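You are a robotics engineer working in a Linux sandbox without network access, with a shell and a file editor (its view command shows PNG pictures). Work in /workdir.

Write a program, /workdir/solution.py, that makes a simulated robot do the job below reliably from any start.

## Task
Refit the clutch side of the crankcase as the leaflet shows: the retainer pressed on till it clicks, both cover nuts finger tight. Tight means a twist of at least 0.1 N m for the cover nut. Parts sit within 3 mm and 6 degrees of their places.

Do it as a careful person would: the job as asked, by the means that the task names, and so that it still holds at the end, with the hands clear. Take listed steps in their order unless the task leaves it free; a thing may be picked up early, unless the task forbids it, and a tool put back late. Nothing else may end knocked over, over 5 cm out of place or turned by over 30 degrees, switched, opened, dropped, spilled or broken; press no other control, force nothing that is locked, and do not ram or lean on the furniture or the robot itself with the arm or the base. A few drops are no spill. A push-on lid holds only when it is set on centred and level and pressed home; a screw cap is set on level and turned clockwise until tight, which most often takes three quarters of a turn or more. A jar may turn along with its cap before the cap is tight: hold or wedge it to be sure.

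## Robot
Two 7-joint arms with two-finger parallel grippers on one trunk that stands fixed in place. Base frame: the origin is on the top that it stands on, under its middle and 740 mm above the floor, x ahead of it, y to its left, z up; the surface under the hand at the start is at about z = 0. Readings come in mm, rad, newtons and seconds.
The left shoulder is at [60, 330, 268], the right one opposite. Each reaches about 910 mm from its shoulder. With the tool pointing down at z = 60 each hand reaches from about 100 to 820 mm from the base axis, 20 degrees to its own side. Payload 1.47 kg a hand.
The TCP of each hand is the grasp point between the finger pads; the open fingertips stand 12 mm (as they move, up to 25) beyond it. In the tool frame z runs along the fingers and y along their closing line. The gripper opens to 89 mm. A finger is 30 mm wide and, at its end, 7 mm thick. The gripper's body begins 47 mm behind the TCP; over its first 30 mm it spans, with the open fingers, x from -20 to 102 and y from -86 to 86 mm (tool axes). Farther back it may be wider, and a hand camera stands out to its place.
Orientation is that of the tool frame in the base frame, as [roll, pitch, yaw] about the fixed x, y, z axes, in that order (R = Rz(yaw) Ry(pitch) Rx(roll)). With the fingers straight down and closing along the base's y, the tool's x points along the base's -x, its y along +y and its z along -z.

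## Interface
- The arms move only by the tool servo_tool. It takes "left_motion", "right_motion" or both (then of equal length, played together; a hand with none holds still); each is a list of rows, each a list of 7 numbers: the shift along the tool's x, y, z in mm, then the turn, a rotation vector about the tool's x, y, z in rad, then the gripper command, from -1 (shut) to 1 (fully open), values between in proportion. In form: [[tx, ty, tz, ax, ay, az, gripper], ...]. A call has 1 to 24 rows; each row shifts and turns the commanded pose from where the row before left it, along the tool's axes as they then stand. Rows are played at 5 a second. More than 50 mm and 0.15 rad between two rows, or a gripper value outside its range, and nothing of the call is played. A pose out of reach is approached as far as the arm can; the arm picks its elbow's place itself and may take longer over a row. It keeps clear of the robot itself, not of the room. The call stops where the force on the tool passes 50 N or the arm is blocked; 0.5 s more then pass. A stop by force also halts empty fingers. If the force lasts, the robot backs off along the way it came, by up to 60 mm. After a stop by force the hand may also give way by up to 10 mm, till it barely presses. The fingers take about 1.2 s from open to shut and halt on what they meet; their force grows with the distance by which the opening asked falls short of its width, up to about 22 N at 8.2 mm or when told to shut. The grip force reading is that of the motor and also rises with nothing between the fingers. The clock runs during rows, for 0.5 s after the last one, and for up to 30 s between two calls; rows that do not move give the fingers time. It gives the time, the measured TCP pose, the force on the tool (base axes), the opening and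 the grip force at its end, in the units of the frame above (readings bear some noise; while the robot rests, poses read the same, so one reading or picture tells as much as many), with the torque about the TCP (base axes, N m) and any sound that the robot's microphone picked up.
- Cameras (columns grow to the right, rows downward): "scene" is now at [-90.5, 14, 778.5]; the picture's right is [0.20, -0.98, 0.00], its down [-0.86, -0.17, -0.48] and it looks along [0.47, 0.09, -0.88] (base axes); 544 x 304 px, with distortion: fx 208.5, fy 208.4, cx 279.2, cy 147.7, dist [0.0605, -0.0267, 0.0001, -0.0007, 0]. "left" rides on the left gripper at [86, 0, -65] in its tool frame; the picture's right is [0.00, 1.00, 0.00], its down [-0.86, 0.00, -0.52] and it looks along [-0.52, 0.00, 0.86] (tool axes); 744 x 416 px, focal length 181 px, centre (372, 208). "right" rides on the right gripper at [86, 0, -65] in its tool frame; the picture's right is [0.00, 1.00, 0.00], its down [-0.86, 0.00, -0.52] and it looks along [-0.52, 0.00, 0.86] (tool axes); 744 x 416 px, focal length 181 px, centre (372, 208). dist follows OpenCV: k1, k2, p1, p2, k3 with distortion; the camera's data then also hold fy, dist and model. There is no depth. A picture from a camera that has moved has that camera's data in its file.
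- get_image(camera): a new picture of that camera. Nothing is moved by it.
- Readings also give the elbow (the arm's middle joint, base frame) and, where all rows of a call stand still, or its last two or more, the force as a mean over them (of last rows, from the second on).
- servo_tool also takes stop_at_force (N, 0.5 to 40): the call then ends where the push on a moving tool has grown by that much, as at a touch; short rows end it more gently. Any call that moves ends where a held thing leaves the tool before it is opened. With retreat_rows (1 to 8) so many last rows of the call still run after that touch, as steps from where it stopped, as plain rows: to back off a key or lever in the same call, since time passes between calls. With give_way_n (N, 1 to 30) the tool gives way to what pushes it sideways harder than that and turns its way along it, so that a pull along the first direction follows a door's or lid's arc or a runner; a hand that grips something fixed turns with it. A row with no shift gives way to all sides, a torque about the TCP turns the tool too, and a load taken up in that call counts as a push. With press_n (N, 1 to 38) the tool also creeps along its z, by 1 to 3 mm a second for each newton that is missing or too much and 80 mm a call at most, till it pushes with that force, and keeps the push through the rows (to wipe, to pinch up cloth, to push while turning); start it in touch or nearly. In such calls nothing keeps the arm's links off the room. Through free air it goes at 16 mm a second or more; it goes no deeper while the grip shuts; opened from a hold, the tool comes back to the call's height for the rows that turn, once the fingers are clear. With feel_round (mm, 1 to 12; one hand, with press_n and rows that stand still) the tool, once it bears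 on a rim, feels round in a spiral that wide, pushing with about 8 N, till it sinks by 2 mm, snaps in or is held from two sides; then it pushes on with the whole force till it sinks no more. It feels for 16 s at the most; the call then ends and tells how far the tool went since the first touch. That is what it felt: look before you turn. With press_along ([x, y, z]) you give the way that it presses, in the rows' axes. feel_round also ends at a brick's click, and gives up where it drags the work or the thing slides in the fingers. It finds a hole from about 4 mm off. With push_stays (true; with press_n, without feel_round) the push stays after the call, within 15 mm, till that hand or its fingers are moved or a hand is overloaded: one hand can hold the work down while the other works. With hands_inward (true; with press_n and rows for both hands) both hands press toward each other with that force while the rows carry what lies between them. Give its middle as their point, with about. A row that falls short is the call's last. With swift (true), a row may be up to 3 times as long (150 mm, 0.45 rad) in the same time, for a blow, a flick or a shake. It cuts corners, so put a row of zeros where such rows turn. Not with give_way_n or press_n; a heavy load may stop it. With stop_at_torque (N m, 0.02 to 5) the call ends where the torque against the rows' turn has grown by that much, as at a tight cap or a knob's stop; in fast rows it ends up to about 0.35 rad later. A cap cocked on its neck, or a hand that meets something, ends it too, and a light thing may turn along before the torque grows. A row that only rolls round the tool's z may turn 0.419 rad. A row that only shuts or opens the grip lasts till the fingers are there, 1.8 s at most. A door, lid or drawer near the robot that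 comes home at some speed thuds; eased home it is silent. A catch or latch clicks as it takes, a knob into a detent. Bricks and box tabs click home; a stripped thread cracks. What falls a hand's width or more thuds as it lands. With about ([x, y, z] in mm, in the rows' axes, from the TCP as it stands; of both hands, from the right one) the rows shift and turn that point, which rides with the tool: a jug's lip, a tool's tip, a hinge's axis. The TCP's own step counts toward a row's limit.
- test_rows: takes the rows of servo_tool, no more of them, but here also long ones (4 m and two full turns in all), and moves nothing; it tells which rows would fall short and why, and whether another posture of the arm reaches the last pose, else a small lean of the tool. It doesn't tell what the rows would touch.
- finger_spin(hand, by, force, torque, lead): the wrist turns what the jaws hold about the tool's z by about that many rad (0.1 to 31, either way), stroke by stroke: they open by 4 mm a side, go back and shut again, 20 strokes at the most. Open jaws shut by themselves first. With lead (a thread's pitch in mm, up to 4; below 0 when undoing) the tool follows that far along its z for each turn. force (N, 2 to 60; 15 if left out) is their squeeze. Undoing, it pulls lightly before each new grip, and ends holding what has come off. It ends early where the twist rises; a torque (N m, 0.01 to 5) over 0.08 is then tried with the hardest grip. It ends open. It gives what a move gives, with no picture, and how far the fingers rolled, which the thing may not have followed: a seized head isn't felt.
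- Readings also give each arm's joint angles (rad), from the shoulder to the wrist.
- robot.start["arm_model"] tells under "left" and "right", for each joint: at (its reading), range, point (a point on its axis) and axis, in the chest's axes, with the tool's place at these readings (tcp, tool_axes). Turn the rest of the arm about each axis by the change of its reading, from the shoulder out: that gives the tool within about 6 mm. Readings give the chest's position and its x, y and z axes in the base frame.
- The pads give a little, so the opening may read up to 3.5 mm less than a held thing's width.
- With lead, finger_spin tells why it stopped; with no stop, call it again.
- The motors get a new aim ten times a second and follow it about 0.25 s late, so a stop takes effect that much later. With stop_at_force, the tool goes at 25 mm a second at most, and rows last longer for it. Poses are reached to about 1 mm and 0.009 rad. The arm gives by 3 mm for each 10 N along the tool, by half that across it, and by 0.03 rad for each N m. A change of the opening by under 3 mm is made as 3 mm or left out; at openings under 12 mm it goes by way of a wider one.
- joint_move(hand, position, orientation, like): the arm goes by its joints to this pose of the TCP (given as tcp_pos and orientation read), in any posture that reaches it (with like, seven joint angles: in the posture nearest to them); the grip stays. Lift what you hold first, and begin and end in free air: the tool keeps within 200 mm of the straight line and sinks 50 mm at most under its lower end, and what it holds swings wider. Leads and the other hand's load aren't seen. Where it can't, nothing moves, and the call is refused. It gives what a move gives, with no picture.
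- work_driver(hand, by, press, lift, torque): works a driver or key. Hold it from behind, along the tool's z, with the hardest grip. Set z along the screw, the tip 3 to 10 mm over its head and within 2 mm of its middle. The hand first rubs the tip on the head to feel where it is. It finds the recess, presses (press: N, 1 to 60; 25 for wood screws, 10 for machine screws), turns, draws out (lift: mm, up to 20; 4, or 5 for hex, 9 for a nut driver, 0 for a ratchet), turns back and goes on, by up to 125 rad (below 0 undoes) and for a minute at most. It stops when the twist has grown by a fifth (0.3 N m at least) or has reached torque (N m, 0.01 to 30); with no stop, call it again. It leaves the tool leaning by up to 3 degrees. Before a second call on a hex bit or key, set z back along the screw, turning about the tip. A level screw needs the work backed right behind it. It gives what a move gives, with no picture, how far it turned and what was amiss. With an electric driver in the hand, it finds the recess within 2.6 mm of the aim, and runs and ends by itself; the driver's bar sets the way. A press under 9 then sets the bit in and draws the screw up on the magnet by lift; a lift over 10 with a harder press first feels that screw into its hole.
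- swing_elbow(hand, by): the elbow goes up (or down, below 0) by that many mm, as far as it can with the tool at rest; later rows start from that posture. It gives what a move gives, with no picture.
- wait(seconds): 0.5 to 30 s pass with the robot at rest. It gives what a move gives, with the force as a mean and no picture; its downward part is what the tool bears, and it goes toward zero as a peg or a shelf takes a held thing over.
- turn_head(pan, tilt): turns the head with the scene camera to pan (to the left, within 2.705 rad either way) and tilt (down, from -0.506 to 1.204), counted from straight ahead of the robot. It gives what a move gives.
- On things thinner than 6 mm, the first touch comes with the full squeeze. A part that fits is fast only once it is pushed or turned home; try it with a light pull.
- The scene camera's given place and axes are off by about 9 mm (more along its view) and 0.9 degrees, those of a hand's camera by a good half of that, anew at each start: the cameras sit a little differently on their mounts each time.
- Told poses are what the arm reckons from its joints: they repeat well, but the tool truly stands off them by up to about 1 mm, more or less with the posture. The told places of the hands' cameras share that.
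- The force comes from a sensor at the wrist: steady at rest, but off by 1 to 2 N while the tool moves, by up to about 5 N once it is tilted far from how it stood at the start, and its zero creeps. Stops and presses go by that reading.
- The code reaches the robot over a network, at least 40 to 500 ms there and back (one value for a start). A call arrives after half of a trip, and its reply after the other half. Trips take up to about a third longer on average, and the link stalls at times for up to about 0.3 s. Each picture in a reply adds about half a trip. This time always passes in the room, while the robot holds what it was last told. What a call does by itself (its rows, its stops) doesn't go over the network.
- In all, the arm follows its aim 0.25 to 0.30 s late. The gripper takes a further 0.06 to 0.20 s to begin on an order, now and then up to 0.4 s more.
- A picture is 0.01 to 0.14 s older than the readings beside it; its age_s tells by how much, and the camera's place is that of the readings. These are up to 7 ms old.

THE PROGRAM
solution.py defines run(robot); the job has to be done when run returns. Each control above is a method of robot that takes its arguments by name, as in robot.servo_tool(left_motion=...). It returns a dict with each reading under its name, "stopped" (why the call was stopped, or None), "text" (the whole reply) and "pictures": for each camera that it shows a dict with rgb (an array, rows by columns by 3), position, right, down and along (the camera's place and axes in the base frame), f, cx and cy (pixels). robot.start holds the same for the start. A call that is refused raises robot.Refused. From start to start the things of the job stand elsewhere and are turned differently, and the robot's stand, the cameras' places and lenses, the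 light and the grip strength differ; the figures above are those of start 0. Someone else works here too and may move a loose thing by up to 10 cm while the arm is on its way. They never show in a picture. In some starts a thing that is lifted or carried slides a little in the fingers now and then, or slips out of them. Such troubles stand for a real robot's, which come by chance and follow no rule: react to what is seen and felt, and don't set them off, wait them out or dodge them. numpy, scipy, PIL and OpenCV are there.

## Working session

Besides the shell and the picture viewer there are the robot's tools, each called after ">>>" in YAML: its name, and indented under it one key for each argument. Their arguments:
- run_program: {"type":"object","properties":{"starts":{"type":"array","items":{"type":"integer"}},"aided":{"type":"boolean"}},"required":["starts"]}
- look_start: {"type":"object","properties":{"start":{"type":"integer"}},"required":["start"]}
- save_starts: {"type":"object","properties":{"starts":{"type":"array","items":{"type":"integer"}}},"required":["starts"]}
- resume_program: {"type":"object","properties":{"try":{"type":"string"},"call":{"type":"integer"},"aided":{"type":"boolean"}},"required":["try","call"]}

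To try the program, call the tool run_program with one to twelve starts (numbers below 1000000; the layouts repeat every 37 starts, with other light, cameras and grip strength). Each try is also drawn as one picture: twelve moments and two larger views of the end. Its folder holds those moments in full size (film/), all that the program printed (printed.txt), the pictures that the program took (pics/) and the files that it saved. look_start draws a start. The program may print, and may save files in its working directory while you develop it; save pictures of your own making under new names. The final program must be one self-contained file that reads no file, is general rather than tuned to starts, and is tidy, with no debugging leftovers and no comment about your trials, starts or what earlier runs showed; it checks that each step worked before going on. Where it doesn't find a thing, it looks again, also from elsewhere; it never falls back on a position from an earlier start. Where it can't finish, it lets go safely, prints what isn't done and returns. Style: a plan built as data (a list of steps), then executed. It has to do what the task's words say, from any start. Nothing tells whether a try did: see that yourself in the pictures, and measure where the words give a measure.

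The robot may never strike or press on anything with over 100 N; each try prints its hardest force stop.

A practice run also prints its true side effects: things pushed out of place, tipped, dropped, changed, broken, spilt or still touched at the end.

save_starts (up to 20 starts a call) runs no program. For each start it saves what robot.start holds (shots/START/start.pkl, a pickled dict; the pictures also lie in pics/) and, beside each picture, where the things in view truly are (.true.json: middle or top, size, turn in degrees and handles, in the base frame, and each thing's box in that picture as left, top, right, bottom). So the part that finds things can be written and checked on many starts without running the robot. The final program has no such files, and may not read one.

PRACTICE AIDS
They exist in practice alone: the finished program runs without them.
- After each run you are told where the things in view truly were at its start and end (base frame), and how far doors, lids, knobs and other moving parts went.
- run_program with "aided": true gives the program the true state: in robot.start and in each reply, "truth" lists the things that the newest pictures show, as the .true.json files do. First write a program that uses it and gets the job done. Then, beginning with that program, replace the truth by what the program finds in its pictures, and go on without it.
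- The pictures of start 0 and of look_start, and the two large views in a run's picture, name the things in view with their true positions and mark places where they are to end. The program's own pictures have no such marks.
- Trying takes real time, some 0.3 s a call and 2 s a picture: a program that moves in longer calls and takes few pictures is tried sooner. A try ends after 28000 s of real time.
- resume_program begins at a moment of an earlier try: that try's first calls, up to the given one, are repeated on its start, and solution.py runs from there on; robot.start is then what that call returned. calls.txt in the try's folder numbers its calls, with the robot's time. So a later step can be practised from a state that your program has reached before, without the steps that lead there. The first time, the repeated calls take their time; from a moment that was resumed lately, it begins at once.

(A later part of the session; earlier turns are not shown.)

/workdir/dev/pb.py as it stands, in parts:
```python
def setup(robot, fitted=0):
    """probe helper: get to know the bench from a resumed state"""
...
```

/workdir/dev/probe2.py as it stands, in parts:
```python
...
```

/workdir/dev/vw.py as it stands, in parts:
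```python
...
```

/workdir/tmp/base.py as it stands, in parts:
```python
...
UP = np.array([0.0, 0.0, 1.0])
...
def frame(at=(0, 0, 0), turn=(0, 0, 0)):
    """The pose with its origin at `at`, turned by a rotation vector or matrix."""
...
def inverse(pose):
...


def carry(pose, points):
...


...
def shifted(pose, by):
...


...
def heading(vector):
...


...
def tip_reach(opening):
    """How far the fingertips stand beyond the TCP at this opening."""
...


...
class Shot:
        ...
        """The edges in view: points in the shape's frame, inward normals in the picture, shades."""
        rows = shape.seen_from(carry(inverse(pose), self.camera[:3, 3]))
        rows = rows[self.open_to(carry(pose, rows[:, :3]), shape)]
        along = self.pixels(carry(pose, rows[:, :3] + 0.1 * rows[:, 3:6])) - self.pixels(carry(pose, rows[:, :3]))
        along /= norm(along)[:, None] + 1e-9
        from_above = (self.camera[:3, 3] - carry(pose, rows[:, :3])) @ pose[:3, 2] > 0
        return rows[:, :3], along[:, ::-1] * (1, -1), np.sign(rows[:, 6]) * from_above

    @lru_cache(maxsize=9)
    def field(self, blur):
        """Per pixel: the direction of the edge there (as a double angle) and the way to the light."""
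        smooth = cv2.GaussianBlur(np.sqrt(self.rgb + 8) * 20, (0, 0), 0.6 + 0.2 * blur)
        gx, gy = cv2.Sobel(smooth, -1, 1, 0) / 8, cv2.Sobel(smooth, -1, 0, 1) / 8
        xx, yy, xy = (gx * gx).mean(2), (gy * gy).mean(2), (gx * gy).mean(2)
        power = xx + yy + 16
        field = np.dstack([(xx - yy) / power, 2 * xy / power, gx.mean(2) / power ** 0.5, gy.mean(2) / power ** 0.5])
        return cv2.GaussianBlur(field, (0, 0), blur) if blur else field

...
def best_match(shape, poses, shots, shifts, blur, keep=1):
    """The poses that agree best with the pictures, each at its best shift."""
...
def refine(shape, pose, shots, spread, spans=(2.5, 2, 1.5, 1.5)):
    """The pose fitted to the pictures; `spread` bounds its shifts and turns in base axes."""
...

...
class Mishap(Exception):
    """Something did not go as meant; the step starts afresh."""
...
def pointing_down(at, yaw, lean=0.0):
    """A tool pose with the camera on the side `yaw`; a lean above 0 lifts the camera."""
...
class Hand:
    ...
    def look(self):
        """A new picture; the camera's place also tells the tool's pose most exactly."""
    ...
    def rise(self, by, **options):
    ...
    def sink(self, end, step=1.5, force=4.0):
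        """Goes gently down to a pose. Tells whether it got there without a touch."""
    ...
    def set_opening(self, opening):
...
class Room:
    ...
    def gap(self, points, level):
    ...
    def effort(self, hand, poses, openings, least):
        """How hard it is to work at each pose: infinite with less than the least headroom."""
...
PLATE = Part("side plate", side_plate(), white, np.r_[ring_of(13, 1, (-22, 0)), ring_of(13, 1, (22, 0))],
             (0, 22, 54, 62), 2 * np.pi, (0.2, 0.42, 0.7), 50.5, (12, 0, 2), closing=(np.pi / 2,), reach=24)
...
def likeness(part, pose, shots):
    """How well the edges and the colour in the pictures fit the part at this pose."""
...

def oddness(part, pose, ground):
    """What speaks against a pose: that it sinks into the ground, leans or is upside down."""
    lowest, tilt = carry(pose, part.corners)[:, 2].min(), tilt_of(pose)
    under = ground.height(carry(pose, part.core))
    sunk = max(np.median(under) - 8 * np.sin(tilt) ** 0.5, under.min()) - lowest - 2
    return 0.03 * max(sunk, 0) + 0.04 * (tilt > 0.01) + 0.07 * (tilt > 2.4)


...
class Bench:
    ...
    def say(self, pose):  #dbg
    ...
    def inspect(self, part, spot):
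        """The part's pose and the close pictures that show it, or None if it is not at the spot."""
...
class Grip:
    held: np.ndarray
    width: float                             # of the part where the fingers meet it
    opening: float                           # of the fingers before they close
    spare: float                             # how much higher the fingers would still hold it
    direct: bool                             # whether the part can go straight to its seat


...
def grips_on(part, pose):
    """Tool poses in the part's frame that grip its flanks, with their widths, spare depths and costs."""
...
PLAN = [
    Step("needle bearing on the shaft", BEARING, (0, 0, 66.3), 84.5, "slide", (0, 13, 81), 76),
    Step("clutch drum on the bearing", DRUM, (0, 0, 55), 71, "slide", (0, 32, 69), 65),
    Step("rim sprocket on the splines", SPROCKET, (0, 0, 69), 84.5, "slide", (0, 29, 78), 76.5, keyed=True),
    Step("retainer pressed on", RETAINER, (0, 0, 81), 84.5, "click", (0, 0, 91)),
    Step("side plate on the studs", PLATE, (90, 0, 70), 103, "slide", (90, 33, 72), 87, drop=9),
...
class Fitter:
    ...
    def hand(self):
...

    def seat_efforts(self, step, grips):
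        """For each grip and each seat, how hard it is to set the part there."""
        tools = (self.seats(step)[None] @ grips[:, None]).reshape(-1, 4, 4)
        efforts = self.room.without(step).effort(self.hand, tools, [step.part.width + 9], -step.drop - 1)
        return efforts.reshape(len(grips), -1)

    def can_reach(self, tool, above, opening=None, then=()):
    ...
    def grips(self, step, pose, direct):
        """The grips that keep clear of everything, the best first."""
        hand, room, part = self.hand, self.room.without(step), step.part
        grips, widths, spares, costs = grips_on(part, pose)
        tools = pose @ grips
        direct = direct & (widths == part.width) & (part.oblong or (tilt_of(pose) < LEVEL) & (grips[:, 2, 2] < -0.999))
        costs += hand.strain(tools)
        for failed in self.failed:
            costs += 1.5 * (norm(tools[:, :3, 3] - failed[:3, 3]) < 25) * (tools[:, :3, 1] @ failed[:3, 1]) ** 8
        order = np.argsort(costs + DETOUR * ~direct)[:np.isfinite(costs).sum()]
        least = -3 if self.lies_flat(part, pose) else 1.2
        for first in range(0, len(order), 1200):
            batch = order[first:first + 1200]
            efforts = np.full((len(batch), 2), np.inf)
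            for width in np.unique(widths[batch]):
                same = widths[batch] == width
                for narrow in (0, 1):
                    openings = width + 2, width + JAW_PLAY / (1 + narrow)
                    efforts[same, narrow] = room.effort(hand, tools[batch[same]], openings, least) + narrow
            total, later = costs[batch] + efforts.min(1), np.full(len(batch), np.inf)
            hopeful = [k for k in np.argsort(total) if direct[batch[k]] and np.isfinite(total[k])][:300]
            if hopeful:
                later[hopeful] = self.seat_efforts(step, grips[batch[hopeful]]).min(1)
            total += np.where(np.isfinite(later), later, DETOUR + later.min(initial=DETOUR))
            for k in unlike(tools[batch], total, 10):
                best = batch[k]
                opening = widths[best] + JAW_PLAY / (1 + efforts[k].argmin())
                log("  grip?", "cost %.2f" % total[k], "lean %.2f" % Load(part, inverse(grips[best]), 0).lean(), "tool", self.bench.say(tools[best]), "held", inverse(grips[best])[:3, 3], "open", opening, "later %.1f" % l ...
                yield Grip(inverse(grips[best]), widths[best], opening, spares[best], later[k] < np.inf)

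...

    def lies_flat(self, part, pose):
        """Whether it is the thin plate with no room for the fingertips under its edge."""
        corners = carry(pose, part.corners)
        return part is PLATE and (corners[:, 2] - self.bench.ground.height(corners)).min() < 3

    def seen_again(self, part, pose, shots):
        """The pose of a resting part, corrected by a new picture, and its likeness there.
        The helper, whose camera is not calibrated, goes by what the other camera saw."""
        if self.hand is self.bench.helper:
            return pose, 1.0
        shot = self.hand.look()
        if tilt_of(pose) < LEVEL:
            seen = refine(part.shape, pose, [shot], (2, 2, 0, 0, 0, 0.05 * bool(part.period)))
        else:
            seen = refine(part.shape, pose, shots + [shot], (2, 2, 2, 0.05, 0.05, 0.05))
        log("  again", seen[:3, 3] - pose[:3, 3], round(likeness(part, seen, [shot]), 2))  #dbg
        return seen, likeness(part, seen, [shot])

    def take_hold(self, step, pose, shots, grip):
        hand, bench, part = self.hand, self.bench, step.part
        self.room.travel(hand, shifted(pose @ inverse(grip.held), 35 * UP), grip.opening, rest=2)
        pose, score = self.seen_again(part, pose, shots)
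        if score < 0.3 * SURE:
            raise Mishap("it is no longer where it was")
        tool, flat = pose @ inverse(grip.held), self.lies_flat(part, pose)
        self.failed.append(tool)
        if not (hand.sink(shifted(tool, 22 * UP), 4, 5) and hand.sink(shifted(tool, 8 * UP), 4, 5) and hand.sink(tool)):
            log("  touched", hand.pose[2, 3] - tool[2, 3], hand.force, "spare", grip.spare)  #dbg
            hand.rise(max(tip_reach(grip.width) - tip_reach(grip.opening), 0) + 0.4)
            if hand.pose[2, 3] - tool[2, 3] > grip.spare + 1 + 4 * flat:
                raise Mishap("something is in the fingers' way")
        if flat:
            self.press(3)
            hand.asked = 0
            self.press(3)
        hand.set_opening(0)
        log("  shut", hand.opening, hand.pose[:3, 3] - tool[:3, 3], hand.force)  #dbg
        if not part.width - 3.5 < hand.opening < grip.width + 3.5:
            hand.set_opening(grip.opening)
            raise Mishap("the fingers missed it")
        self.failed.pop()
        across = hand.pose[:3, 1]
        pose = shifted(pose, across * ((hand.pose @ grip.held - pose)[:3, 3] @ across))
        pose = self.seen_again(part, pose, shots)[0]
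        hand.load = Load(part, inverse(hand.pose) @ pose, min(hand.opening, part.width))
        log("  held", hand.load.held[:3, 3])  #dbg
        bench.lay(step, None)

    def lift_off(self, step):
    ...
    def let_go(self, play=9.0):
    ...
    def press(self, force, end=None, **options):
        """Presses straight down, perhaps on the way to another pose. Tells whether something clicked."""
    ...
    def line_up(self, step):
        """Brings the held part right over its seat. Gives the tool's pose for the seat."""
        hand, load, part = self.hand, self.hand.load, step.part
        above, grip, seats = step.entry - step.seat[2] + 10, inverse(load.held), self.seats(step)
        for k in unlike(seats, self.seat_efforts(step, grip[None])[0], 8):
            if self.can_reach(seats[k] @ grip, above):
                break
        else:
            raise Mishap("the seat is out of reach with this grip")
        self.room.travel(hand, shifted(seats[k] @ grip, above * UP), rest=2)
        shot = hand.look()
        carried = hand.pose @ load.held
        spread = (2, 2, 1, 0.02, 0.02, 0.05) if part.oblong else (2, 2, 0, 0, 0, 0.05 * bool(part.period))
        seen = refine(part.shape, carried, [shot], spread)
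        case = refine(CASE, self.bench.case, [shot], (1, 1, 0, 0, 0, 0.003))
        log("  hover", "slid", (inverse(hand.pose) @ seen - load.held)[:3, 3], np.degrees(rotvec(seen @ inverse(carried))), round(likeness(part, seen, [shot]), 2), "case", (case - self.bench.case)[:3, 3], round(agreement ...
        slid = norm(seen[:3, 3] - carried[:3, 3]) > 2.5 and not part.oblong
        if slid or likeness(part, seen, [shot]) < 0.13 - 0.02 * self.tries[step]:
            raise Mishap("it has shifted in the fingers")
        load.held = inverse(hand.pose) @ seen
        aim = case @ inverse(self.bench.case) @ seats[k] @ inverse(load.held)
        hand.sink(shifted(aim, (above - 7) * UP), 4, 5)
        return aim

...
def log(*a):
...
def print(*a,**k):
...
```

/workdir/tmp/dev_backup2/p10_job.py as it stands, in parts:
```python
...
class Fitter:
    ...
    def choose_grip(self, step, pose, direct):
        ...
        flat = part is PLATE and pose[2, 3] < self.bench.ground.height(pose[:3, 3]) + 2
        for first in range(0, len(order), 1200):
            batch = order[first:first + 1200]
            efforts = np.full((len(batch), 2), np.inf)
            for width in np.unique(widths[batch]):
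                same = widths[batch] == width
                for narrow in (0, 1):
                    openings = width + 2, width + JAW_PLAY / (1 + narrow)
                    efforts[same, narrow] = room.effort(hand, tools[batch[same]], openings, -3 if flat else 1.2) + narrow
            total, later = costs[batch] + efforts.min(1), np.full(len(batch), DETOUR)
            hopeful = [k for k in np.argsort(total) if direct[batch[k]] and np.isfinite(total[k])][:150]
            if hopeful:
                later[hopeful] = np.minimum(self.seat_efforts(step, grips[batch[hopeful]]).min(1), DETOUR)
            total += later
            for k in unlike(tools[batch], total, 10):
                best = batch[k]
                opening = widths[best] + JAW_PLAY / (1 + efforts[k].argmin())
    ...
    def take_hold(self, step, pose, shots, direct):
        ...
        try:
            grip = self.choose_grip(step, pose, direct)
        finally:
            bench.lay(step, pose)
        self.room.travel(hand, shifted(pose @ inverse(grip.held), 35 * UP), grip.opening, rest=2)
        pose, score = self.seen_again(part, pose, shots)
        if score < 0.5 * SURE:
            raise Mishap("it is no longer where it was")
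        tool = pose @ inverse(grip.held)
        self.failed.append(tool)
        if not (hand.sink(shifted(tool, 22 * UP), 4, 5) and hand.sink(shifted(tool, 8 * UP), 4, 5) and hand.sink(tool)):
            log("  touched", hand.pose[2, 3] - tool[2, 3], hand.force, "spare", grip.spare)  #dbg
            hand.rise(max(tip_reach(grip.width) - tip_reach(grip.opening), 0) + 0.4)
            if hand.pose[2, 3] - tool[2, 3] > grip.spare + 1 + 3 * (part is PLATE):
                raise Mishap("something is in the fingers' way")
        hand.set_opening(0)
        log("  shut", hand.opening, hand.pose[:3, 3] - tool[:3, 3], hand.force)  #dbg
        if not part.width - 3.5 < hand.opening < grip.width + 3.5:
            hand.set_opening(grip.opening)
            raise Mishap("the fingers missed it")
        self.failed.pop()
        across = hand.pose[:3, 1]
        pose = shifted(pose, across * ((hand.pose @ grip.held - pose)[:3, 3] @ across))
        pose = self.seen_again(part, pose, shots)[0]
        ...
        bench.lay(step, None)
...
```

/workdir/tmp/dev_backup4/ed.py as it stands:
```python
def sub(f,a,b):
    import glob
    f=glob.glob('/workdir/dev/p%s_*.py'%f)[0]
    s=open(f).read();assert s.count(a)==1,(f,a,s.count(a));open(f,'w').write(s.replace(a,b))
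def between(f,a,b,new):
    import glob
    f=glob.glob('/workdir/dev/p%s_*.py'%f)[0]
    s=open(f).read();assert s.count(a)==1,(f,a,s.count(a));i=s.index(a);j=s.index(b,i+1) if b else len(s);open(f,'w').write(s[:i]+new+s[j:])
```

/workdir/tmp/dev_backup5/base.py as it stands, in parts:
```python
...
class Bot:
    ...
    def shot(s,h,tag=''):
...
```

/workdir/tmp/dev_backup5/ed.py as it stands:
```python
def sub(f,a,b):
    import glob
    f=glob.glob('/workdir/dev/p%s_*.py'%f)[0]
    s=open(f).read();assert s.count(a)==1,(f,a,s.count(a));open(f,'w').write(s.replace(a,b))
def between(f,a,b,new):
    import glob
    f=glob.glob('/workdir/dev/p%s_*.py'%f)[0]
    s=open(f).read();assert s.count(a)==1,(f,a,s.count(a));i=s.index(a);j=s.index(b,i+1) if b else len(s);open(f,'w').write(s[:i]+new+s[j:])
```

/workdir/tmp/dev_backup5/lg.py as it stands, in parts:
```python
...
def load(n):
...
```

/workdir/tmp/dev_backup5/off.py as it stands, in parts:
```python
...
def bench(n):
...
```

View /workdir/tmp/a.png

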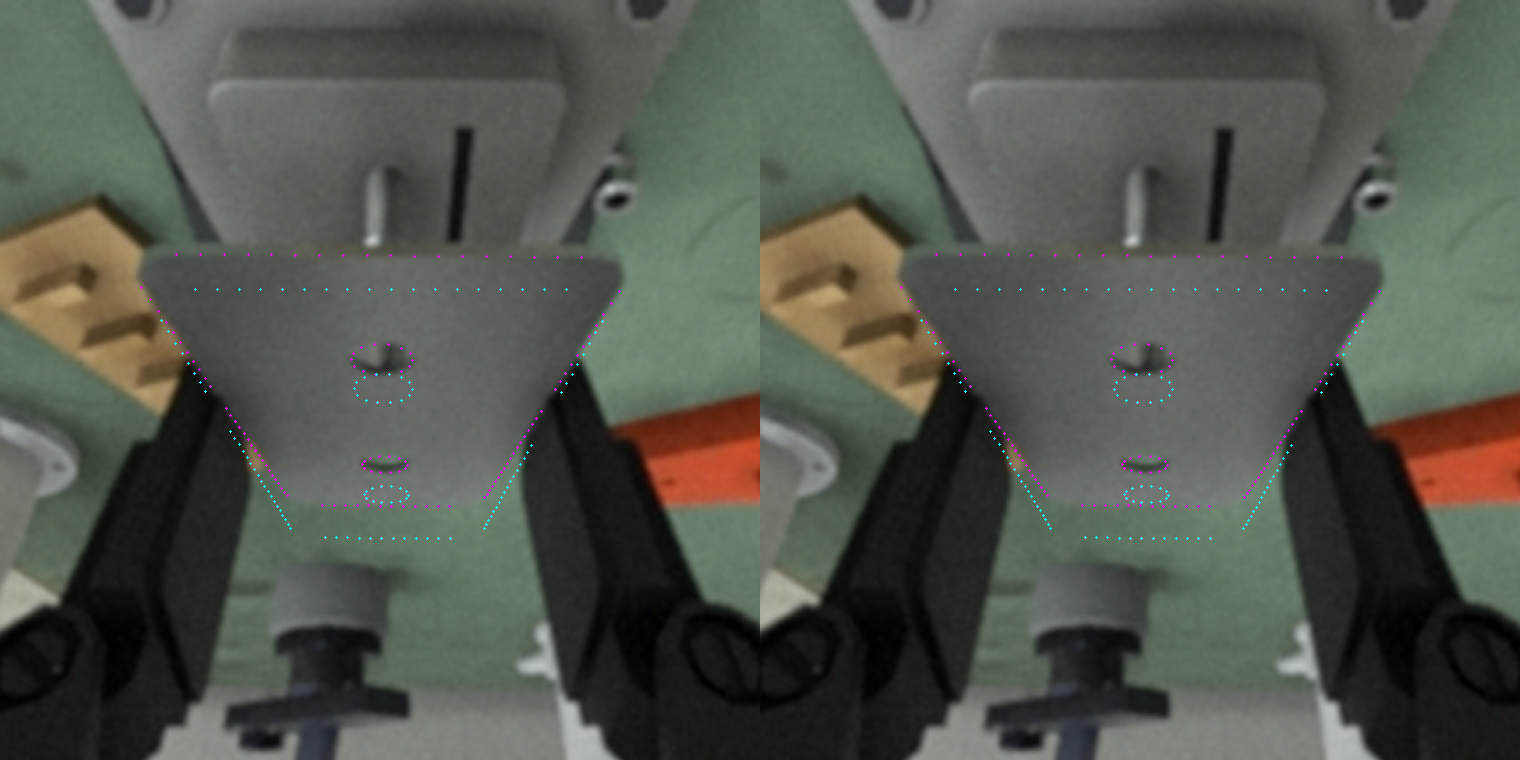

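```bash
cd /workdir/dev; export OMP_NUM_THREADS=1; cat > fix12.py <<'E'
from ed import *
# 1. the search for a part that has slid
sub(7,'''def oddness(part, pose, ground):''','''def as_carried(part, pose, shot):
    """The pose of a held part in a picture. A long one is followed as it slides or swings between the pads."""
    if not part.oblong:
        return refine(part.shape, pose, [shot], (2, 2, 0, 0, 0, 0.05 * bool(part.period)))
    near = refine(part.shape, pose, [shot], (2, 2, 1, 0.02, 0.02, 0.05))
    swung = [shot.tool @ frame(turn=(0, pitch, 0)) @ inverse(shot.tool) @ pose for pitch in np.arange(-3, 4) * 0.04]
    slides = np.array(list(product(np.arange(-12, 13), [0], np.arange(-4, 9)))) * 1.5 @ shot.tool[:3, :3].T
    far = [refine(part.shape, match, [shot], (3, 3, 3, 0.05, 0.05, 0.05), (4, 3, 2, 1.5, 1.5))
           for _, match in best_match(part.shape, swung, [shot], slides, 0.6, 4)]
    return max([near, *far], key=lambda seen: likeness(part, seen, [shot]) + 0.04 * (seen is near))


def oddness(part, pose, ground):''')
sub(10,'''        spread = (2, 2, 1, 0.02, 0.02, 0.05) if part.oblong else (2, 2, 0, 0, 0, 0.05 * bool(part.period))
        seen = refine(part.shape, carried, [shot], spread)
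''','''        seen = as_carried(part, carried, shot)
''')
sub(10,'''< 0.13 - 0.02 * self.tries[step]:''','''< (0.4 if part.oblong else 0.13) * (1 - 0.13 * self.tries[step]):''')
# 3. laxer at the seat than in the plan
sub(10,'''    def seat_efforts(self, step, grips):''','''    def seat_efforts(self, step, grips, slack=1):''')
sub(10,'''[step.part.width + 9], -step.drop - 1)''','''[step.part.width + 9], -step.drop - slack)''')
sub(10,'''self.seat_efforts(step, grip[None])[0], 8)''','''self.seat_efforts(step, grip[None], slack=4)[0], 8)''')
# 2. the pinch
sub(9,'''@lru_cache
def touches():''','''def lies_flat(part, pose, ground):
    """Whether it is the thin plate, with no room for the fingertips under its edge."""
    return part is PLATE and ground.gap(carry(pose, [(0, 27, 0), (0, -27, 0)]), 0) < 4.5


def pinches_on(part):
    """Likewise for the plate where it lies flat: the fingertips' corners slide in along the ground."""
    yaws, leans = np.reshape(np.meshgrid((0, np.pi), (-0.55, 0.55, 0.75, 0.95)), (2, -1))
    grips = np.array([pointing_down((0, 0, 0), yaw, lean) @ frame((15 * np.sign(lean), 0, -tip_reach(part.width)))
                      for yaw, lean in zip(yaws, leans)])
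    return grips, np.full(len(grips), part.width), np.full(len(grips), 4), 2 * np.abs(leans - 0.7)


@lru_cache
def touches():''')
sub(10,'''        grips, widths, spares, costs = grips_on(part, pose)
''','''        flat = lies_flat(part, pose, self.bench.ground)
        grips, widths, spares, costs = pinches_on(part) if flat else grips_on(part, pose)
''')
sub(10,'''        least = -3 if self.lies_flat(part, pose) else 1.2
''','')
sub(10,'''openings, least) + narrow''','''openings, -3 if flat else 1.2) + narrow''')
between(10,'''    def lies_flat(self, part, pose):''','''    def seen_again(''','')
sub(10,'''yield Grip(inverse(grips[best]), widths[best], opening, spares[best], later[k] < np.inf)''','''yield Grip(inverse(grips[best]), widths[best], opening, spares[best], flat, later[k] < np.inf)''')
sub(9,'''    direct: bool ''','''    scrapes: bool                            # whether they have to bear on the ground as they close
    direct: bool ''')
between(10,'''        tool, flat = pose @ inverse(grip.held), self.lies_flat(part, pose)''','''        hand.set_opening(0)
        log("  shut"''','''        tool = pose @ inverse(grip.held)
        self.failed.append(tool)
        free = hand.sink(shifted(tool, 22 * UP), 4, 5) and hand.sink(shifted(tool, 8 * UP), 4, 5) and hand.sink(tool)
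        if not free:
            log("  touched", hand.pose[2, 3] - tool[2, 3], hand.force, "spare", grip.spare)  #dbg
            hand.rise(max(tip_reach(grip.width) - tip_reach(grip.opening), 0) + 0.4)
            if hand.pose[2, 3] - tool[2, 3] > grip.spare + 1:
                raise Mishap("something is in the fingers' way")
        if grip.scrapes:
            self.press(6)
''')
E
python fix12.py && python build.py ../tmp/base.py; sed -n '/def take_hold/,/def lift_off/p' p10_job.py
cat > ../tmp/pr5.py <<'E'
def run(robot):
    b, f = setup(robot, 4); h = b.hand; step = PLAN[4]
    pose = b.case @ frame((218.7, 132.3, 0), UP * np.radians(-15.4))
    for k in (2, 6, 0, 1, 7, 3, 4):
        found = b.inspect(PLATE, carry(pose, PLATE.middle))
        if not found: print("lost"); return
        pose = found[0]; pose = frame(pose[:3, 3], UP * heading(pose[:, 0]))
        G = pinches_on(PLATE)[0]; tool = pose @ G[k]
        e = b.room.effort(h, tool[None], [64.5], -3)
        print("GRIP", k, b.say(tool), b.say(pose), e, lies_flat(PLATE, pose, b.ground))
        if not np.isfinite(e[0]) or not f.can_reach(tool, 35, 64.5): continue
        try:
            f.take_hold(step, pose, found[1], Grip(inverse(G[k]), 50.5, 64.5, 4, True, True))
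            print("  shut", h.opening, h.force)
            f.lift_off(step); shot = h.look()
            seen = as_carried(PLATE, h.pose @ h.load.held, shot)
            print("   up", h.opening, h.force, round(likeness(PLATE, seen, [shot]), 2), b.say(seen), "held", (inverse(h.pose) @ seen)[:3, 3], h.load.held[:3, 3])
            h.sink(shifted(tool, -1 * UP), 2.5); f.let_go()
        except Mishap as m:
            print("  ", m); h.load = None; h.set_opening(65); h.rise(30, step=8)
E
python probe2.py 038_start89 ../tmp/pr5.py
```

```text
2100 lines
    def take_hold(self, step, pose, shots, grip):
        hand, bench, part = self.hand, self.bench, step.part
        self.room.travel(hand, shifted(pose @ inverse(grip.held), 35 * UP), grip.opening, rest=2)
        pose, score = self.seen_again(part, pose, shots)
        if score < 0.3 * SURE:
            raise Mishap("it is no longer where it was")
        tool = pose @ inverse(grip.held)
        self.failed.append(tool)
        free = hand.sink(shifted(tool, 22 * UP), 4, 5) and hand.sink(shifted(tool, 8 * UP), 4, 5) and hand.sink(tool)
        if not free:
            log("  touched", hand.pose[2, 3] - tool[2, 3], hand.force, "spare", grip.spare)  #dbg
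            hand.rise(max(tip_reach(grip.width) - tip_reach(grip.opening), 0) + 0.4)
            if hand.pose[2, 3] - tool[2, 3] > grip.spare + 1:
                raise Mishap("something is in the fingers' way")
        if grip.scrapes:
            self.press(6)
        hand.set_opening(0)
        log("  shut", hand.opening, hand.pose[:3, 3] - tool[:3, 3], hand.force)  #dbg
        if not part.width - 3.5 < hand.opening < grip.width + 3.5:
            hand.set_opening(grip.opening)
            raise Mishap("the fingers missed it")
        self.failed.pop()
        across = hand.pose[:3, 1]
        pose = shifted(pose, across * ((hand.pose @ grip.held - pose)[:3, 3] @ across))
        pose = self.seen_again(part, pose, shots)[0]
        hand.load = Load(part, inverse(hand.pose) @ pose, min(hand.opening, part.width))
        log("  held", hand.load.held[:3, 3])  #dbg
        bench.lay(step, None)

    def lift_off(self, step):
2100 lines
```

>>> resume_program:
  try: "038_start89"
  call: 291

```text
start 89: the program ran to its end; ended at 941 s after 150 calls; force stops 0; side effects: none; picture: runs/041_start89/film.png
truly, at the start (base frame, mm): needle bearing middle [570.0, 218.0, 7.0], turned 1.0 degrees; clutch drum middle [430.0, 586.0, 18.0], turned -115.0 degrees; rim sprocket middle [525.0, 427.0, 14.0], turned 71.0 degrees; steel side plate middle [154.0, 197.0, 23.0], turned -155.0 degrees; sprocket cover middle [193.0, -97.0, 18.0], turned 43.0 degrees; push-on retainer middle [307.0, 390.0, 5.0], turned -7.0 degrees; cover nut middle [459.0, 156.0, 6.0], turned 102.0 degrees; cover nut middle [228.0, 305.0, 6.0], turned 55.0 degrees; clutch leaflet middle [558.0, 6.0, 133.0], turned -138.0 degrees; square parts board middle [520.0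, 520.0, 8.0], turned -113.0 degrees
truly, at the end (base frame, mm): clutch drum middle [395.0, 320.0, 68.0], turned -75.0 degrees; rim sprocket middle [395.0, 321.0, 73.0], turned 43.0 degrees; steel side plate middle [328.0, 68.0, 1.0], turned -150.0 degrees; sprocket cover middle [193.0, -97.0, 18.0], turned 43.0 degrees; push-on retainer middle [395.0, 320.0, 86.0], turned -34.0 degrees; cover nut middle [228.0, 305.0, 6.0], turned 55.0 degrees; clutch leaflet middle [558.0, 6.0, 133.0], turned -138.0 degrees; narrow parts board middle [115.0, 178.0, 11.0], turned -155.0 degrees
GRIP 2 [219.8 132.3  27.7] tilt 148.5 yaw -15.5 [218.9 132.5   0.4] tilt 0.0 yaw -15.5 [0.22] True
  shut 48.5 [-1.1  2.9 13.7]
   up 48.5 [-0.4  0.5 -0.4] 0.78 [221.5 131.7  22. ] tilt 0.3 yaw -15.7 held [-13.32   0.06  23.78] [-14.35   0.06  24.54]
GRIP 6 [210.6 134.5  25.8] tilt 125.6 yaw -15.5 [220.1 131.9   0.4] tilt 0.0 yaw -15.5 [0.23] True
  shut 48.8 [ 0.3  2.  10.4]
   up 48.8 [-0.3  0.7 -0.9] 0.85 [221.9 131.4  21.7] tilt 0.2 yaw -15.6 held [-13.83   0.04  24.84] [-14.76   0.1   25.5 ]
GRIP 0 [222.3 130.6  28. ] tilt 148.5 yaw -15.5 [223.1 130.4   0.8] tilt 0.0 yaw -15.5 [0.35] True
  shut 47.2 [-3.2 -1.1 12. ]
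   up 47.2 [-1.3 -0.8 -0.1] 0.59 [220.8 130.5  20.5] tilt 0.2 yaw -15.4 held [13.12 -0.05 24.81] [13.6  -0.06 24.37]
GRIP 1 [222.2 131.1  28.3] tilt 148.5 yaw 165.2 [221.4 131.3   1.1] tilt 0.0 yaw -14.8 [0.11] True
  shut 48.5 [-1.6  3.7 15.7]
   up 48.5 [-0.2  0.6 -0.2] 0.53 [223.2 130.8  18.9] tilt 0.2 yaw -14.9 held [13.29  0.08 24.64] [13.84 -0.02 23.94]
GRIP 7 [233.8 128.   25.8] tilt 125.6 yaw 164.9 [224.3 130.5   0.3] tilt 0.0 yaw -15.1 [0.11] True
  shut 47.5 [-5.  -0.1 13.1]
   up 47.5 [-2.1 -1.5 -0.4] 0.88 [221.6 131.   23. ] tilt 0.2 yaw -15.1 held [-14.16   0.05  23.68] [-15.51   0.12  24.6 ]
GRIP 3 [222.9 131.   28.2] tilt 148.5 yaw 164.3 [223.8 130.7   0.9] tilt 0.0 yaw -15.7 [0.24] True
  shut 47.5 [-3.9  0.3 13.5]
   up 47.5 [-1.3 -0.8 -0.1] 0.79 [221.5 131.3  20.5] tilt 0.2 yaw -15.4 held [-13.64   0.12  23.66] [-13.92   0.17  23.88]
GRIP 4 [218.6 132.2  27.5] tilt 137.0 yaw -15.5 [223.  131.    0.6] tilt 0.0 yaw -15.5 [0.22] True
  shut 48.8 [-1.4  4.3 14.1]
   up 48.5 [-0.1  0.5 -0.6] 0.8 [226.3 130.7  21.9] tilt 0.4 yaw -15.6 held [-13.44   0.02  24.33] [-14.28   0.04  24.97]
```

```bash
cd /workdir/dev; export OMP_NUM_THREADS=1; python - <<'E'
from ed import *
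sub(10,'if not part.width - 3.5 < hand.opening','if not part.width - 3.5 - 2 * grip.scrapes < hand.opening')
E
python build.py; cd ../runs; ls 032_start182 032_start182/film; grep -n -A70 "STEP retainer" 032_start182/debug.txt | cut -c1-170 | grep -v "shove?" | head -70; cat ../tmp/const_032_start182.txt | cut -c1-200
```

```text
2100 lines
032_start182:
calls.txt
debug.txt
film
film.png
log.stream
pics
printed.txt
solution.py

032_start182/film:
00_0s.png
01_41s.png
02_124s.png
03_179s.png
04_258s.png
05_376s.png
06_578s.png
07_809s.png
08_996s.png
09_1165s.png
10_1436s.png
11_1630s.png
108:STEP retainer pressed on 424
109-  raise elbow [ 0.86 -0.61  0.74  3.02  0.05  1.09  2.45] 681.5354921574676
110-  raised [ 1.14 -0.51  0.39  3.01 -0.18  1.1   2.63] 625.7725191399265
111-  inspect retainer 0.49 0.53 [ 16.6 -71.4   8.1] tilt 37.4 yaw 99.4
112-  test_rows [124.35  -0.53 182.25   1.61   0.01  -0.3 ] [ 1.14 -0.51  0.39  3.01 -0.18  1.1   2.63] left hand would fall short: row 7, 8, 9, 10, 11 (row 7: the arm wo
113-  test_rows [124.31  -0.18 183.36   1.6    0.01  -0.3 ] [ 1.14 -0.51  0.39  3.01 -0.18  1.1   2.63] left hand would fall short: row 7, 8, 9, 10, 11, 12, 13, 14 (row 7
114-  raise elbow [ 0.68 -1.63 -1.24  2.86 -0.96  1.74 -1.61] 763.7897785713408
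115-  raised [ 0.46 -1.15 -1.08  2.91 -0.71  1.36 -1.9 ] 777.3932742541722
116-  inspect retainer 0.51 0.55 [ 15.8 -72.4   3.6] tilt 27.2 yaw 96.1
117-  grip cost 11.19 lean -0.45 tool [  90.8 -104.4   31. ] tilt 154.2 yaw 6.1 held [12.44  0.   28.44] open 30.0 later inf
118-  test_rows [120.63  -0.38  39.51   1.34   0.03   0.82] [ 0.19 -0.27  0.07  1.02  0.03  2.38 -0.04] left hand would fall short: row 18, 19, 20, 21, 22, 23 (row 18: th
119-  test_rows [128.9   -0.72  31.38   1.34   0.13   0.58] [ 0.19 -0.27  0.07  1.02  0.03  2.38 -0.04] left hand would fall short: row 18, 19, 20, 21, 22, 23 (row 18: th
120-  test_rows [128.9   -0.72  31.38  -1.8    0.13   0.58] [ 0.19 -0.27  0.07  1.02  0.03  2.38 -0.04] left hand would fall short: row 19, 20, 21, 22, 23 (row 19: the ar
121-  test_rows [130.57  -0.76  31.     1.64  -0.05   0.75] [ 0.19 -0.27  0.07  1.02  0.03  2.38 -0.04] left hand would fall short: row 18, 19, 20, 21, 22, 23 (row 18: th
122-  test_rows [127.55  -0.72  31.38   1.08   0.28   0.53] [ 0.19 -0.27  0.07  1.02  0.03  2.38 -0.04] left hand would fall short: row 18, 19, 20, 21, 22, 23 (row 18: th
123-  test_rows [127.55  -0.72  31.38  -2.06   0.28   0.53] [ 0.19 -0.27  0.07  1.02  0.03  2.38 -0.04] left hand would fall short: row 19, 20, 21, 22, 23 (row 19: the ar
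124-  test_rows [133.13  -0.75  31.     1.9   -0.24   0.71] [ 0.19 -0.27  0.07  1.02  0.03  2.38 -0.04] left hand would fall short: row 23 (row 23: the arm would meet the
125-  test_rows [127.96  -0.76  31.     1.38   0.14   0.74] [ 0.19 -0.27  0.07  1.02  0.03  2.38 -0.04] left hand would fall short: row 18, 19, 20, 21, 22, 23 (row 18: th
126-  test_rows [128.77  -0.73  32.21  -1.79   0.13   0.59] [ 0.19 -0.27  0.07  1.02  0.03  2.38 -0.04] left hand would fall short: row 19, 20, 21, 22, 23 (row 19: the ar
127-  test_rows [130.35  -0.73  32.21   1.61  -0.02   0.6 ] [ 0.19 -0.27  0.07  1.02  0.03  2.38 -0.04] left hand would fall short: row 18, 19, 20, 21, 22, 23 (row 18: th
128-  test_rows [127.28  -0.72  32.21   1.08   0.28   0.53] [ 0.19 -0.27  0.07  1.02  0.03  2.38 -0.04] left hand would fall short: row 18, 19, 20, 21, 22, 23 (row 18: th
129-  test_rows [128.59  -0.69  31.86  -2.35  -0.21  -0.21] [ 0.19 -0.27  0.07  1.02  0.03  2.38 -0.04] left hand would fall short: row 23 (row 23: the arm would meet the
130-  test_rows [127.28  -0.72  32.21  -2.06   0.28   0.53] [ 0.19 -0.27  0.07  1.02  0.03  2.38 -0.04] left hand would fall short: row 19, 20, 21, 22, 23 (row 19: the ar
131-  test_rows [132.09  -0.73  33.03  -1.27  -0.18   0.57] [ 0.19 -0.27  0.07  1.02  0.03  2.38 -0.04] left hand would fall short: row 22, 23 (row 22: the arm would meet
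132-  test_rows [132.09  -0.73  33.03   1.88  -0.18   0.57] [ 0.19 -0.27  0.07  1.02  0.03  2.38 -0.04] left hand would fall short: row 22, 23 (row 22: the arm would meet
133-  test_rows [130.62  -0.76  31.73   1.65  -0.06   0.75] [ 0.19 -0.27  0.07  1.02  0.03  2.38 -0.04] left hand would fall short: row 18, 19, 20, 21, 22, 23 (row 18: th
134-  test_rows [128.65  -0.73  33.03   1.35   0.13   0.59] [ 0.19 -0.27  0.07  1.02  0.03  2.38 -0.04] left hand would fall short: row 18, 19, 20, 21, 22, 23 (row 18: th
135-  test_rows [130.38  -0.73  33.03  -1.53  -0.03   0.6 ] [ 0.19 -0.27  0.07  1.02  0.03  2.38 -0.04] left hand would fall short: row 19, 20, 21, 22, 23 (row 19: the ar
136-  test_rows [133.35  -0.76  31.73   1.9   -0.25   0.71] [ 0.19 -0.27  0.07  1.02  0.03  2.38 -0.04] left hand would fall short: row 23 (row 23: the arm would meet the
137-  test_rows [127.02  -0.73  33.03   1.09   0.28   0.53] [ 0.19 -0.27  0.07  1.02  0.03  2.38 -0.04] left hand would fall short: row 18, 19, 20, 21, 22, 23 (row 18: th
138-  test_rows [128.8   -0.69  32.82  -2.35  -0.21  -0.21] [ 0.19 -0.27  0.07  1.02  0.03  2.38 -0.04] left hand would fall short: row 23 (row 23: the arm would meet the
139-  test_rows [127.02  -0.73  33.03  -2.06   0.28   0.53] [ 0.19 -0.27  0.07  1.02  0.03  2.38 -0.04] left hand would fall short: row 19, 20, 21, 22, 23 (row 19: the ar
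140-  test_rows [130.9   -0.7   33.72  -1.3   -0.12   0.43] [ 0.19 -0.27  0.07  1.02  0.03  2.38 -0.04] left hand would fall short: row 21, 22, 23 (row 21: the arm would 
141-  test_rows [130.9   -0.7   33.72   1.84  -0.12   0.43] [ 0.19 -0.27  0.07  1.02  0.03  2.38 -0.04] left hand would fall short: row 21, 22, 23 (row 21: the arm would 
142-  test_rows [130.26  -0.7   33.72   1.58  -0.01   0.45] [ 0.19 -0.27  0.07  1.02  0.03  2.38 -0.04] left hand would fall short: row 18, 19, 20, 21, 22, 23 (row 18: th
143-  test_rows [113.37  -0.7   31.02  -1.03  -0.23   0.39] [ 0.19 -0.27  0.07  1.02  0.03  2.38 -0.04] left hand would fall short: row 17, 18, 19, 20, 21, 22, 23 (row 17
144-  test_rows [113.61  -0.7   31.02  -0.77  -0.32   0.31] [ 0.19 -0.27  0.07  1.02  0.03  2.38 -0.04] left hand would fall short: row 20, 21, 22, 23 (row 20: the arm wo
145-  test_rows [115.67  -0.74  31.38  -1.    -0.33   0.5 ] [ 0.19 -0.27  0.07  1.02  0.03  2.38 -0.04] left hand would fall short: row 18, 19, 20, 21, 22, 23 (row 18: th
146-  test_rows [114.37  -0.74  31.38  -1.25  -0.19   0.57] [ 0.19 -0.27  0.07  1.02  0.03  2.38 -0.04] left hand would fall short: row 18, 19, 20, 21, 22, 23 (row 18: th
147-  test_rows [113.37  -0.7   31.02   2.11  -0.23   0.39] [ 0.19 -0.27  0.07  1.02  0.03  2.38 -0.04] left hand would fall short: row 17, 18, 19, 20, 21, 22, 23 (row 17
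148-  test_rows [113.93  -0.71  31.92  -0.77  -0.32   0.31] [ 0.19 -0.27  0.07  1.02  0.03  2.38 -0.04] left hand would fall short: row 20, 22, 23 (row 20: the arm would 
149-  test_rows [113.36  -0.69  31.02  -2.1   -0.23  -0.39] [ 0.19 -0.27  0.07  1.02  0.03  2.38 -0.04] left hand would fall short: row 18, 19, 20, 21, 22, 23 (row 18: th
150-  test_rows [114.37  -0.74  31.38   1.89  -0.19   0.57] [ 0.19 -0.27  0.07  1.02  0.03  2.38 -0.04] left hand would fall short: row 18, 19, 20, 21, 22, 23 (row 18: th
151-  test_rows [115.67  -0.74  31.38   2.14  -0.33   0.5 ] [ 0.19 -0.27  0.07  1.02  0.03  2.38 -0.04] left hand would fall short: row 18, 19, 20, 21, 22, 23 (row 18: th
152-  test_rows [112.96  -0.74  31.38  -1.51  -0.03   0.6 ] [ 0.19 -0.27  0.07  1.02  0.03  2.38 -0.04] left hand would fall short: row 17, 18, 19, 20, 21, 22, 23 (row 17
153-  test_rows [112.96  -0.74  31.38   1.63  -0.03   0.6 ] [ 0.19 -0.27  0.07  1.02  0.03  2.38 -0.04] left hand would fall short: row 18, 19, 20, 21, 22, 23 (row 18: th
154-  test_rows [113.6   -0.71  31.92  -1.03  -0.23   0.39] [ 0.19 -0.27  0.07  1.02  0.03  2.38 -0.04] left hand would fall short: row 18, 19, 20, 21, 22, 23 (row 18: th
155-  test_rows [113.09  -0.71  31.02  -1.29  -0.12   0.43] [ 0.19 -0.27  0.07  1.02  0.03  2.38 -0.04] left hand would fall short: row 17, 18, 19, 20, 21, 22, 23 (row 17
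156-  test_rows [113.08  -0.69  31.02  -1.83  -0.12  -0.43] [ 0.19 -0.27  0.07  1.02  0.03  2.38 -0.04] left hand would fall short: row 18, 19, 20, 21, 22, 23 (row 18: th
157-  test_rows [113.6   -0.71  31.92   2.11  -0.23   0.39] [ 0.19 -0.27  0.07  1.02  0.03  2.38 -0.04] left hand would fall short: row 18, 19, 20, 21, 22, 23 (row 18: th
158-  test_rows [113.58  -0.68  31.92  -2.1   -0.23  -0.39] [ 0.19 -0.27  0.07  1.02  0.03  2.38 -0.04] left hand would fall short: row 18, 19, 20, 21, 22, 23 (row 18: th
159-  test_rows [115.84  -0.78  31.     1.92  -0.26   0.7 ] [ 0.19 -0.27  0.07  1.02  0.03  2.38 -0.04] left hand would fall short: row 18, 19, 20, 21, 22, 23 (row 18: th
160-  test_rows [113.3   -0.78  31.     1.67  -0.07   0.75] [ 0.19 -0.27  0.07  1.02  0.03  2.38 -0.04] left hand would fall short: row 18, 19, 20, 21, 22, 23 (row 18: th
161-  test_rows [115.98  -0.74  32.21  -0.99  -0.33   0.5 ] [ 0.19 -0.27  0.07  1.02  0.03  2.38 -0.04] left hand would fall short: row 18, 19, 20, 21, 22, 23 (row 18: th
162-  test_rows [114.55  -0.75  32.21  -1.25  -0.19   0.57] [ 0.19 -0.27  0.07  1.02  0.03  2.38 -0.04] left hand would fall short: row 18, 19, 20, 21, 22, 23 (row 18: th
163-  test_rows [115.98  -0.74  32.21   2.15  -0.33   0.5 ] [ 0.19 -0.27  0.07  1.02  0.03  2.38 -0.04] left hand would fall short: row 18, 19, 20, 21, 22, 23 (row 18: th
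164-  test_rows [112.99  -0.75  32.21  -1.51  -0.04   0.6 ] [ 0.19 -0.27  0.07  1.02  0.03  2.38 -0.04] left hand would fall short: row 17, 18, 19, 20, 21, 22, 23 (row 17
165-  test_rows [114.24  -0.71  32.82  -0.76  -0.32   0.31] [ 0.19 -0.27  0.07  1.02  0.03  2.38 -0.04] left hand would fall short: row 22, 23 (row 22: the arm would meet
166-  test_rows [117.13  -0.66  32.21  -2.39  -0.44  -0.41] [ 0.19 -0.27  0.07  1.02  0.03  2.38 -0.04] left hand would fall short: row 21, 22, 23 (row 21: the arm would 
167-  test_rows [113.22  -0.71  31.92   1.85  -0.13   0.43] [ 0.19 -0.27  0.07  1.02  0.03  2.38 -0.04] left hand would fall short: row 18, 19, 20, 21, 22, 23 (row 18: th
168-  test_rows [113.19  -0.68  31.92  -1.84  -0.12  -0.43] [ 0.19 -0.27  0.07  1.02  0.03  2.38 -0.04] left hand would fall short: row 17, 18, 19, 20, 21, 22, 23 (row 17
169-  test_rows [115.57  -0.77  30.16   1.92  -0.25   0.71] [ 0.19 -0.27  0.07  1.02  0.03  2.38 -0.04] left hand would fall short: row 18, 19, 20, 21, 22, 23 (row 18: th
170-  test_rows [113.23  -0.78  30.16   1.66  -0.07   0.75] [ 0.19 -0.27  0.07  1.02  0.03  2.38 -0.04] left hand would fall short: row 18, 19, 20, 21, 22, 23 (row 18: th
171-  test_rows [113.83  -0.71  32.82  -1.02  -0.23   0.38] [ 0.19 -0.27  0.07  1.02  0.03  2.38 -0.04] left hand would fall short: row 18, 19, 20, 21, 22, 23 (row 18: th
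172-  test_rows [114.73  -0.75  33.03  -1.25  -0.19   0.57] [ 0.19 -0.27  0.07  1.02  0.03  2.38 -0.04] left hand would fall short: row 18, 19, 20, 21, 22, 23 (row 18: th
173-  test_rows [113.83  -0.71  32.82   2.12  -0.23   0.38] [ 0.19 -0.27  0.07  1.02  0.03  2.38 -0.04] left hand would fall short: row 18, 19, 20, 21, 22, 23 (row 18: th
174-  test_rows [117.72  -0.76  30.16   2.17  -0.42   0.62] [ 0.19 -0.27  0.07  1.02  0.03  2.38 -0.04] left hand would fall short: row 20, 21, 22, 23 (row 20: the arm wo
175-  test_rows [113.03  -0.75  33.03  -1.5   -0.04   0.6 ] [ 0.19 -0.27  0.07  1.02  0.03  2.38 -0.04] left hand would fall short: row 17, 18, 19, 20, 21, 22, 23 (row 17
176-  test_rows [114.56  -0.71  33.72  -0.76  -0.33   0.31] [ 0.19 -0.27  0.07  1.02  0.03  2.38 -0.04] left hand would fall short: row 22, 23 (row 22: the arm would meet
177-  test_rows [113.8   -0.68  32.82  -2.1   -0.23  -0.39] [ 0.19 -0.27  0.07  1.02  0.03  2.38 -0.04] left hand would fall short: row 18, 19, 20, 21, 22, 23 (row 18: thcat: ../tmp/const_032_start182.txt: No such file or directory
```

>>> look_start:
  start: 182

```text
time: 0.0
left_tcp_pos: [366.5, 520.0, 323.2]
left_orientation: [-3.14, 0.002, 3.138]
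left_wrist_force: [0.0, 0.0, 0.0]
left_torque: [0.0, 0.0, 0.0]
left_gripper_width: 88.7
left_finger_force: 0.1
left_joint angles: [-0.897, -0.421, 0.274, 2.161, 0.115, 1.389, 2.471]
left_elbow: [24.9, 264.0, 556.0]
right_tcp_pos: [389.6, 38.7, 337.5]
right_orientation: [3.141, 0.0, 3.141]
right_wrist_force: [0.0, 0.0, 0.0]
right_torque: [0.0, 0.0, 0.0]
right_gripper_width: 88.7
right_finger_force: 0.0
right_joint angles: [0.747, 0.054, 0.098, 1.663, -0.005, 1.424, -2.297]
right_elbow: [107.0, -279.8, 558.1]
chest position: [-0.1, 0.0, 267.9]
chest axes: [[1.0, -0.0002, 0.0], [0.0002, 1.0, 0.0], [0.0, 0.0, 1.0]]
head pan, tilt: [0.429, 1.08]
pictures: runs/042_start182/pics/000_scene.png, runs/042_start182/pics/000_right.png, runs/042_start182/pics/000_left.png
```

```bash
cd /workdir; export OMP_NUM_THREADS=1; ls runs/042_start182/pics; cat runs/042_start182/pics/000_left.true.json 2>/dev/null | head -c 1500; cd dev; python vw.py 032_start182 424 470; grep -v "test_rows\|shove?" ../runs/032_start182/debug.txt | sed -n '108,200p' | cut -c1-150 | head -40
```

```text
000_left.json
000_left.png
000_right.json
000_right.png
000_scene.json
000_scene.png
STEP retainer pressed on 424
  raise elbow [ 0.86 -0.61  0.74  3.02  0.05  1.09  2.45] 681.5354921574676
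  raised [ 1.14 -0.51  0.39  3.01 -0.18  1.1   2.63] 625.7725191399265
  inspect retainer 0.49 0.53 [ 16.6 -71.4   8.1] tilt 37.4 yaw 99.4
  raise elbow [ 0.68 -1.63 -1.24  2.86 -0.96  1.74 -1.61] 763.7897785713408
  raised [ 0.46 -1.15 -1.08  2.91 -0.71  1.36 -1.9 ] 777.3932742541722
  inspect retainer 0.51 0.55 [ 15.8 -72.4   3.6] tilt 27.2 yaw 96.1
  grip cost 11.19 lean -0.45 tool [  90.8 -104.4   31. ] tilt 154.2 yaw 6.1 held [12.44  0.   28.44] open 30.0 later inf
!! retainer pressed on: no grip on it is in reach
STEP retainer pressed on 482
  raise elbow [ 0.9  -0.62  0.71  3.02  0.04  1.11  2.46] 677.705446043356
  raised [ 1.18 -0.53  0.37  3.02 -0.17  1.12  2.63] 623.6258295216849
  inspect retainer 0.48 0.52 [ 16.  -71.4   7.2] tilt 37.3 yaw 98.3
  raise elbow [ 1.49 -0.95 -0.52  3.05 -0.58  1.33 -0.25] 556.9182476725574
  raised [ 1.31 -0.9  -0.32  3.06 -0.43  1.25 -0.38] 600.5490472348024
  inspect retainer 0.56 0.62 [ 15.9 -71.2   7.6] tilt 36.5 yaw 90.6
  grip cost 8.89 lean -0.00 tool [  90.1 -104.    28. ] tilt 180.0 yaw 165.6 held [ 0.  0. 28.] open 30.0 later inf
  grip cost 13.62 lean -0.30 tool [  45.8 -106.2   31.9] tilt 162.8 yaw 15.6 held [11.65 -0.   29.75] open 30.0 later inf
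  grip cost 11.71 lean -0.00 tool [  75.5 -120.4   28. ] tilt 180.0 yaw 75.6 held [-10.  -0.  28.] open 30.0 later inf
  grip cost 11.27 lean -0.45 tool [  91.3 -103.9   31. ] tilt 154.2 yaw 0.6 held [12.44  0.   28.44] open 30.0 later inf
  grip cost 13.24 lean -0.45 tool [  49.2 -105.2   31. ] tilt 154.2 yaw 15.6 held [12.44 -0.   28.44] open 30.0 later inf
  grip cost 11.72 lean -0.45 tool [  74.  -129.5   31. ] tilt 154.2 yaw 30.6 held [12.44 -0.   28.44] open 30.0 later inf
  drag [ 19.2 -85.   40.9] tilt 157.1 yaw 90.5 [ 57.08 -56.05   0.  ]
  raise elbow [ 1.4  -1.11 -0.75  3.16 -0.81  1.5   1.43] 574.0221342291119
  raised [ 1.4  -1.11 -0.75  3.16 -0.81  1.5   1.43] 574.0221342291119
  press 4 {'stop_at_force': 15} [ 32.9 -97.1  42. ] tilt 158.1 yaw 93.0 stopped in row 9 (left hand): the force on the tool changed by as much as was 
  inspect retainer 0.0 0.0 [  82.1 -137.5    0. ] tilt 0.0 yaw 90.5
  raise elbow [ 1.53 -1.33 -0.9   2.93 -0.7   1.65  0.76] 536.485343560539
  raised [ 1.43 -1.23 -0.82  2.95 -0.62  1.57  0.66] 566.2786245939099
  raise elbow [ 1.76 -1.04 -0.84  2.87 -0.6   1.43  0.59] 485.99686399190045
  raised [ 1.23 -0.77 -0.34  2.91 -0.22  1.24  0.2 ] 606.4809329239616
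  raise elbow [ 0.85 -0.64  0.75  3.02  0.07  1.11  2.42] 686.578057626976
  raised [ 1.09 -0.54  0.46  3.02 -0.13  1.11  2.59] 637.7165670656536
  inspect retainer 0.48 0.52 [ 15.9 -72.5   6.7] tilt 30.0 yaw 84.0
  inspect retainer 0.56 0.62 [ 16.3 -72.4   7.9] tilt 30.1 yaw 89.2
  grip cost 8.89 lean -0.00 tool [  91.1 -104.7   28. ] tilt 180.0 yaw 164.2 held [ 0.  0. 28.] open 30.0 later inf
  grip cost 12.60 lean -0.00 tool [  76.7 -121.2   30. ] tilt 180.0 yaw 74.2 held [-10.  -0.  30.] open 30.0 later inf
  grip cost 12.50 lean -0.30 tool [  46.7 -106.9   31.9] tilt 162.8 yaw 14.2 held [11.65 -0.   29.75] open 30.0 later inf
  grip cost 11.28 lean -0.45 tool [  92.2 -104.7   31. ] tilt 154.2 yaw -0.8 held [12.44  0.   28.44] open 30.0 later inf
  drag [ 22.  -85.   40.8] tilt 157.1 yaw -79.5 [ 74.18 -29.94   0.  ]
```

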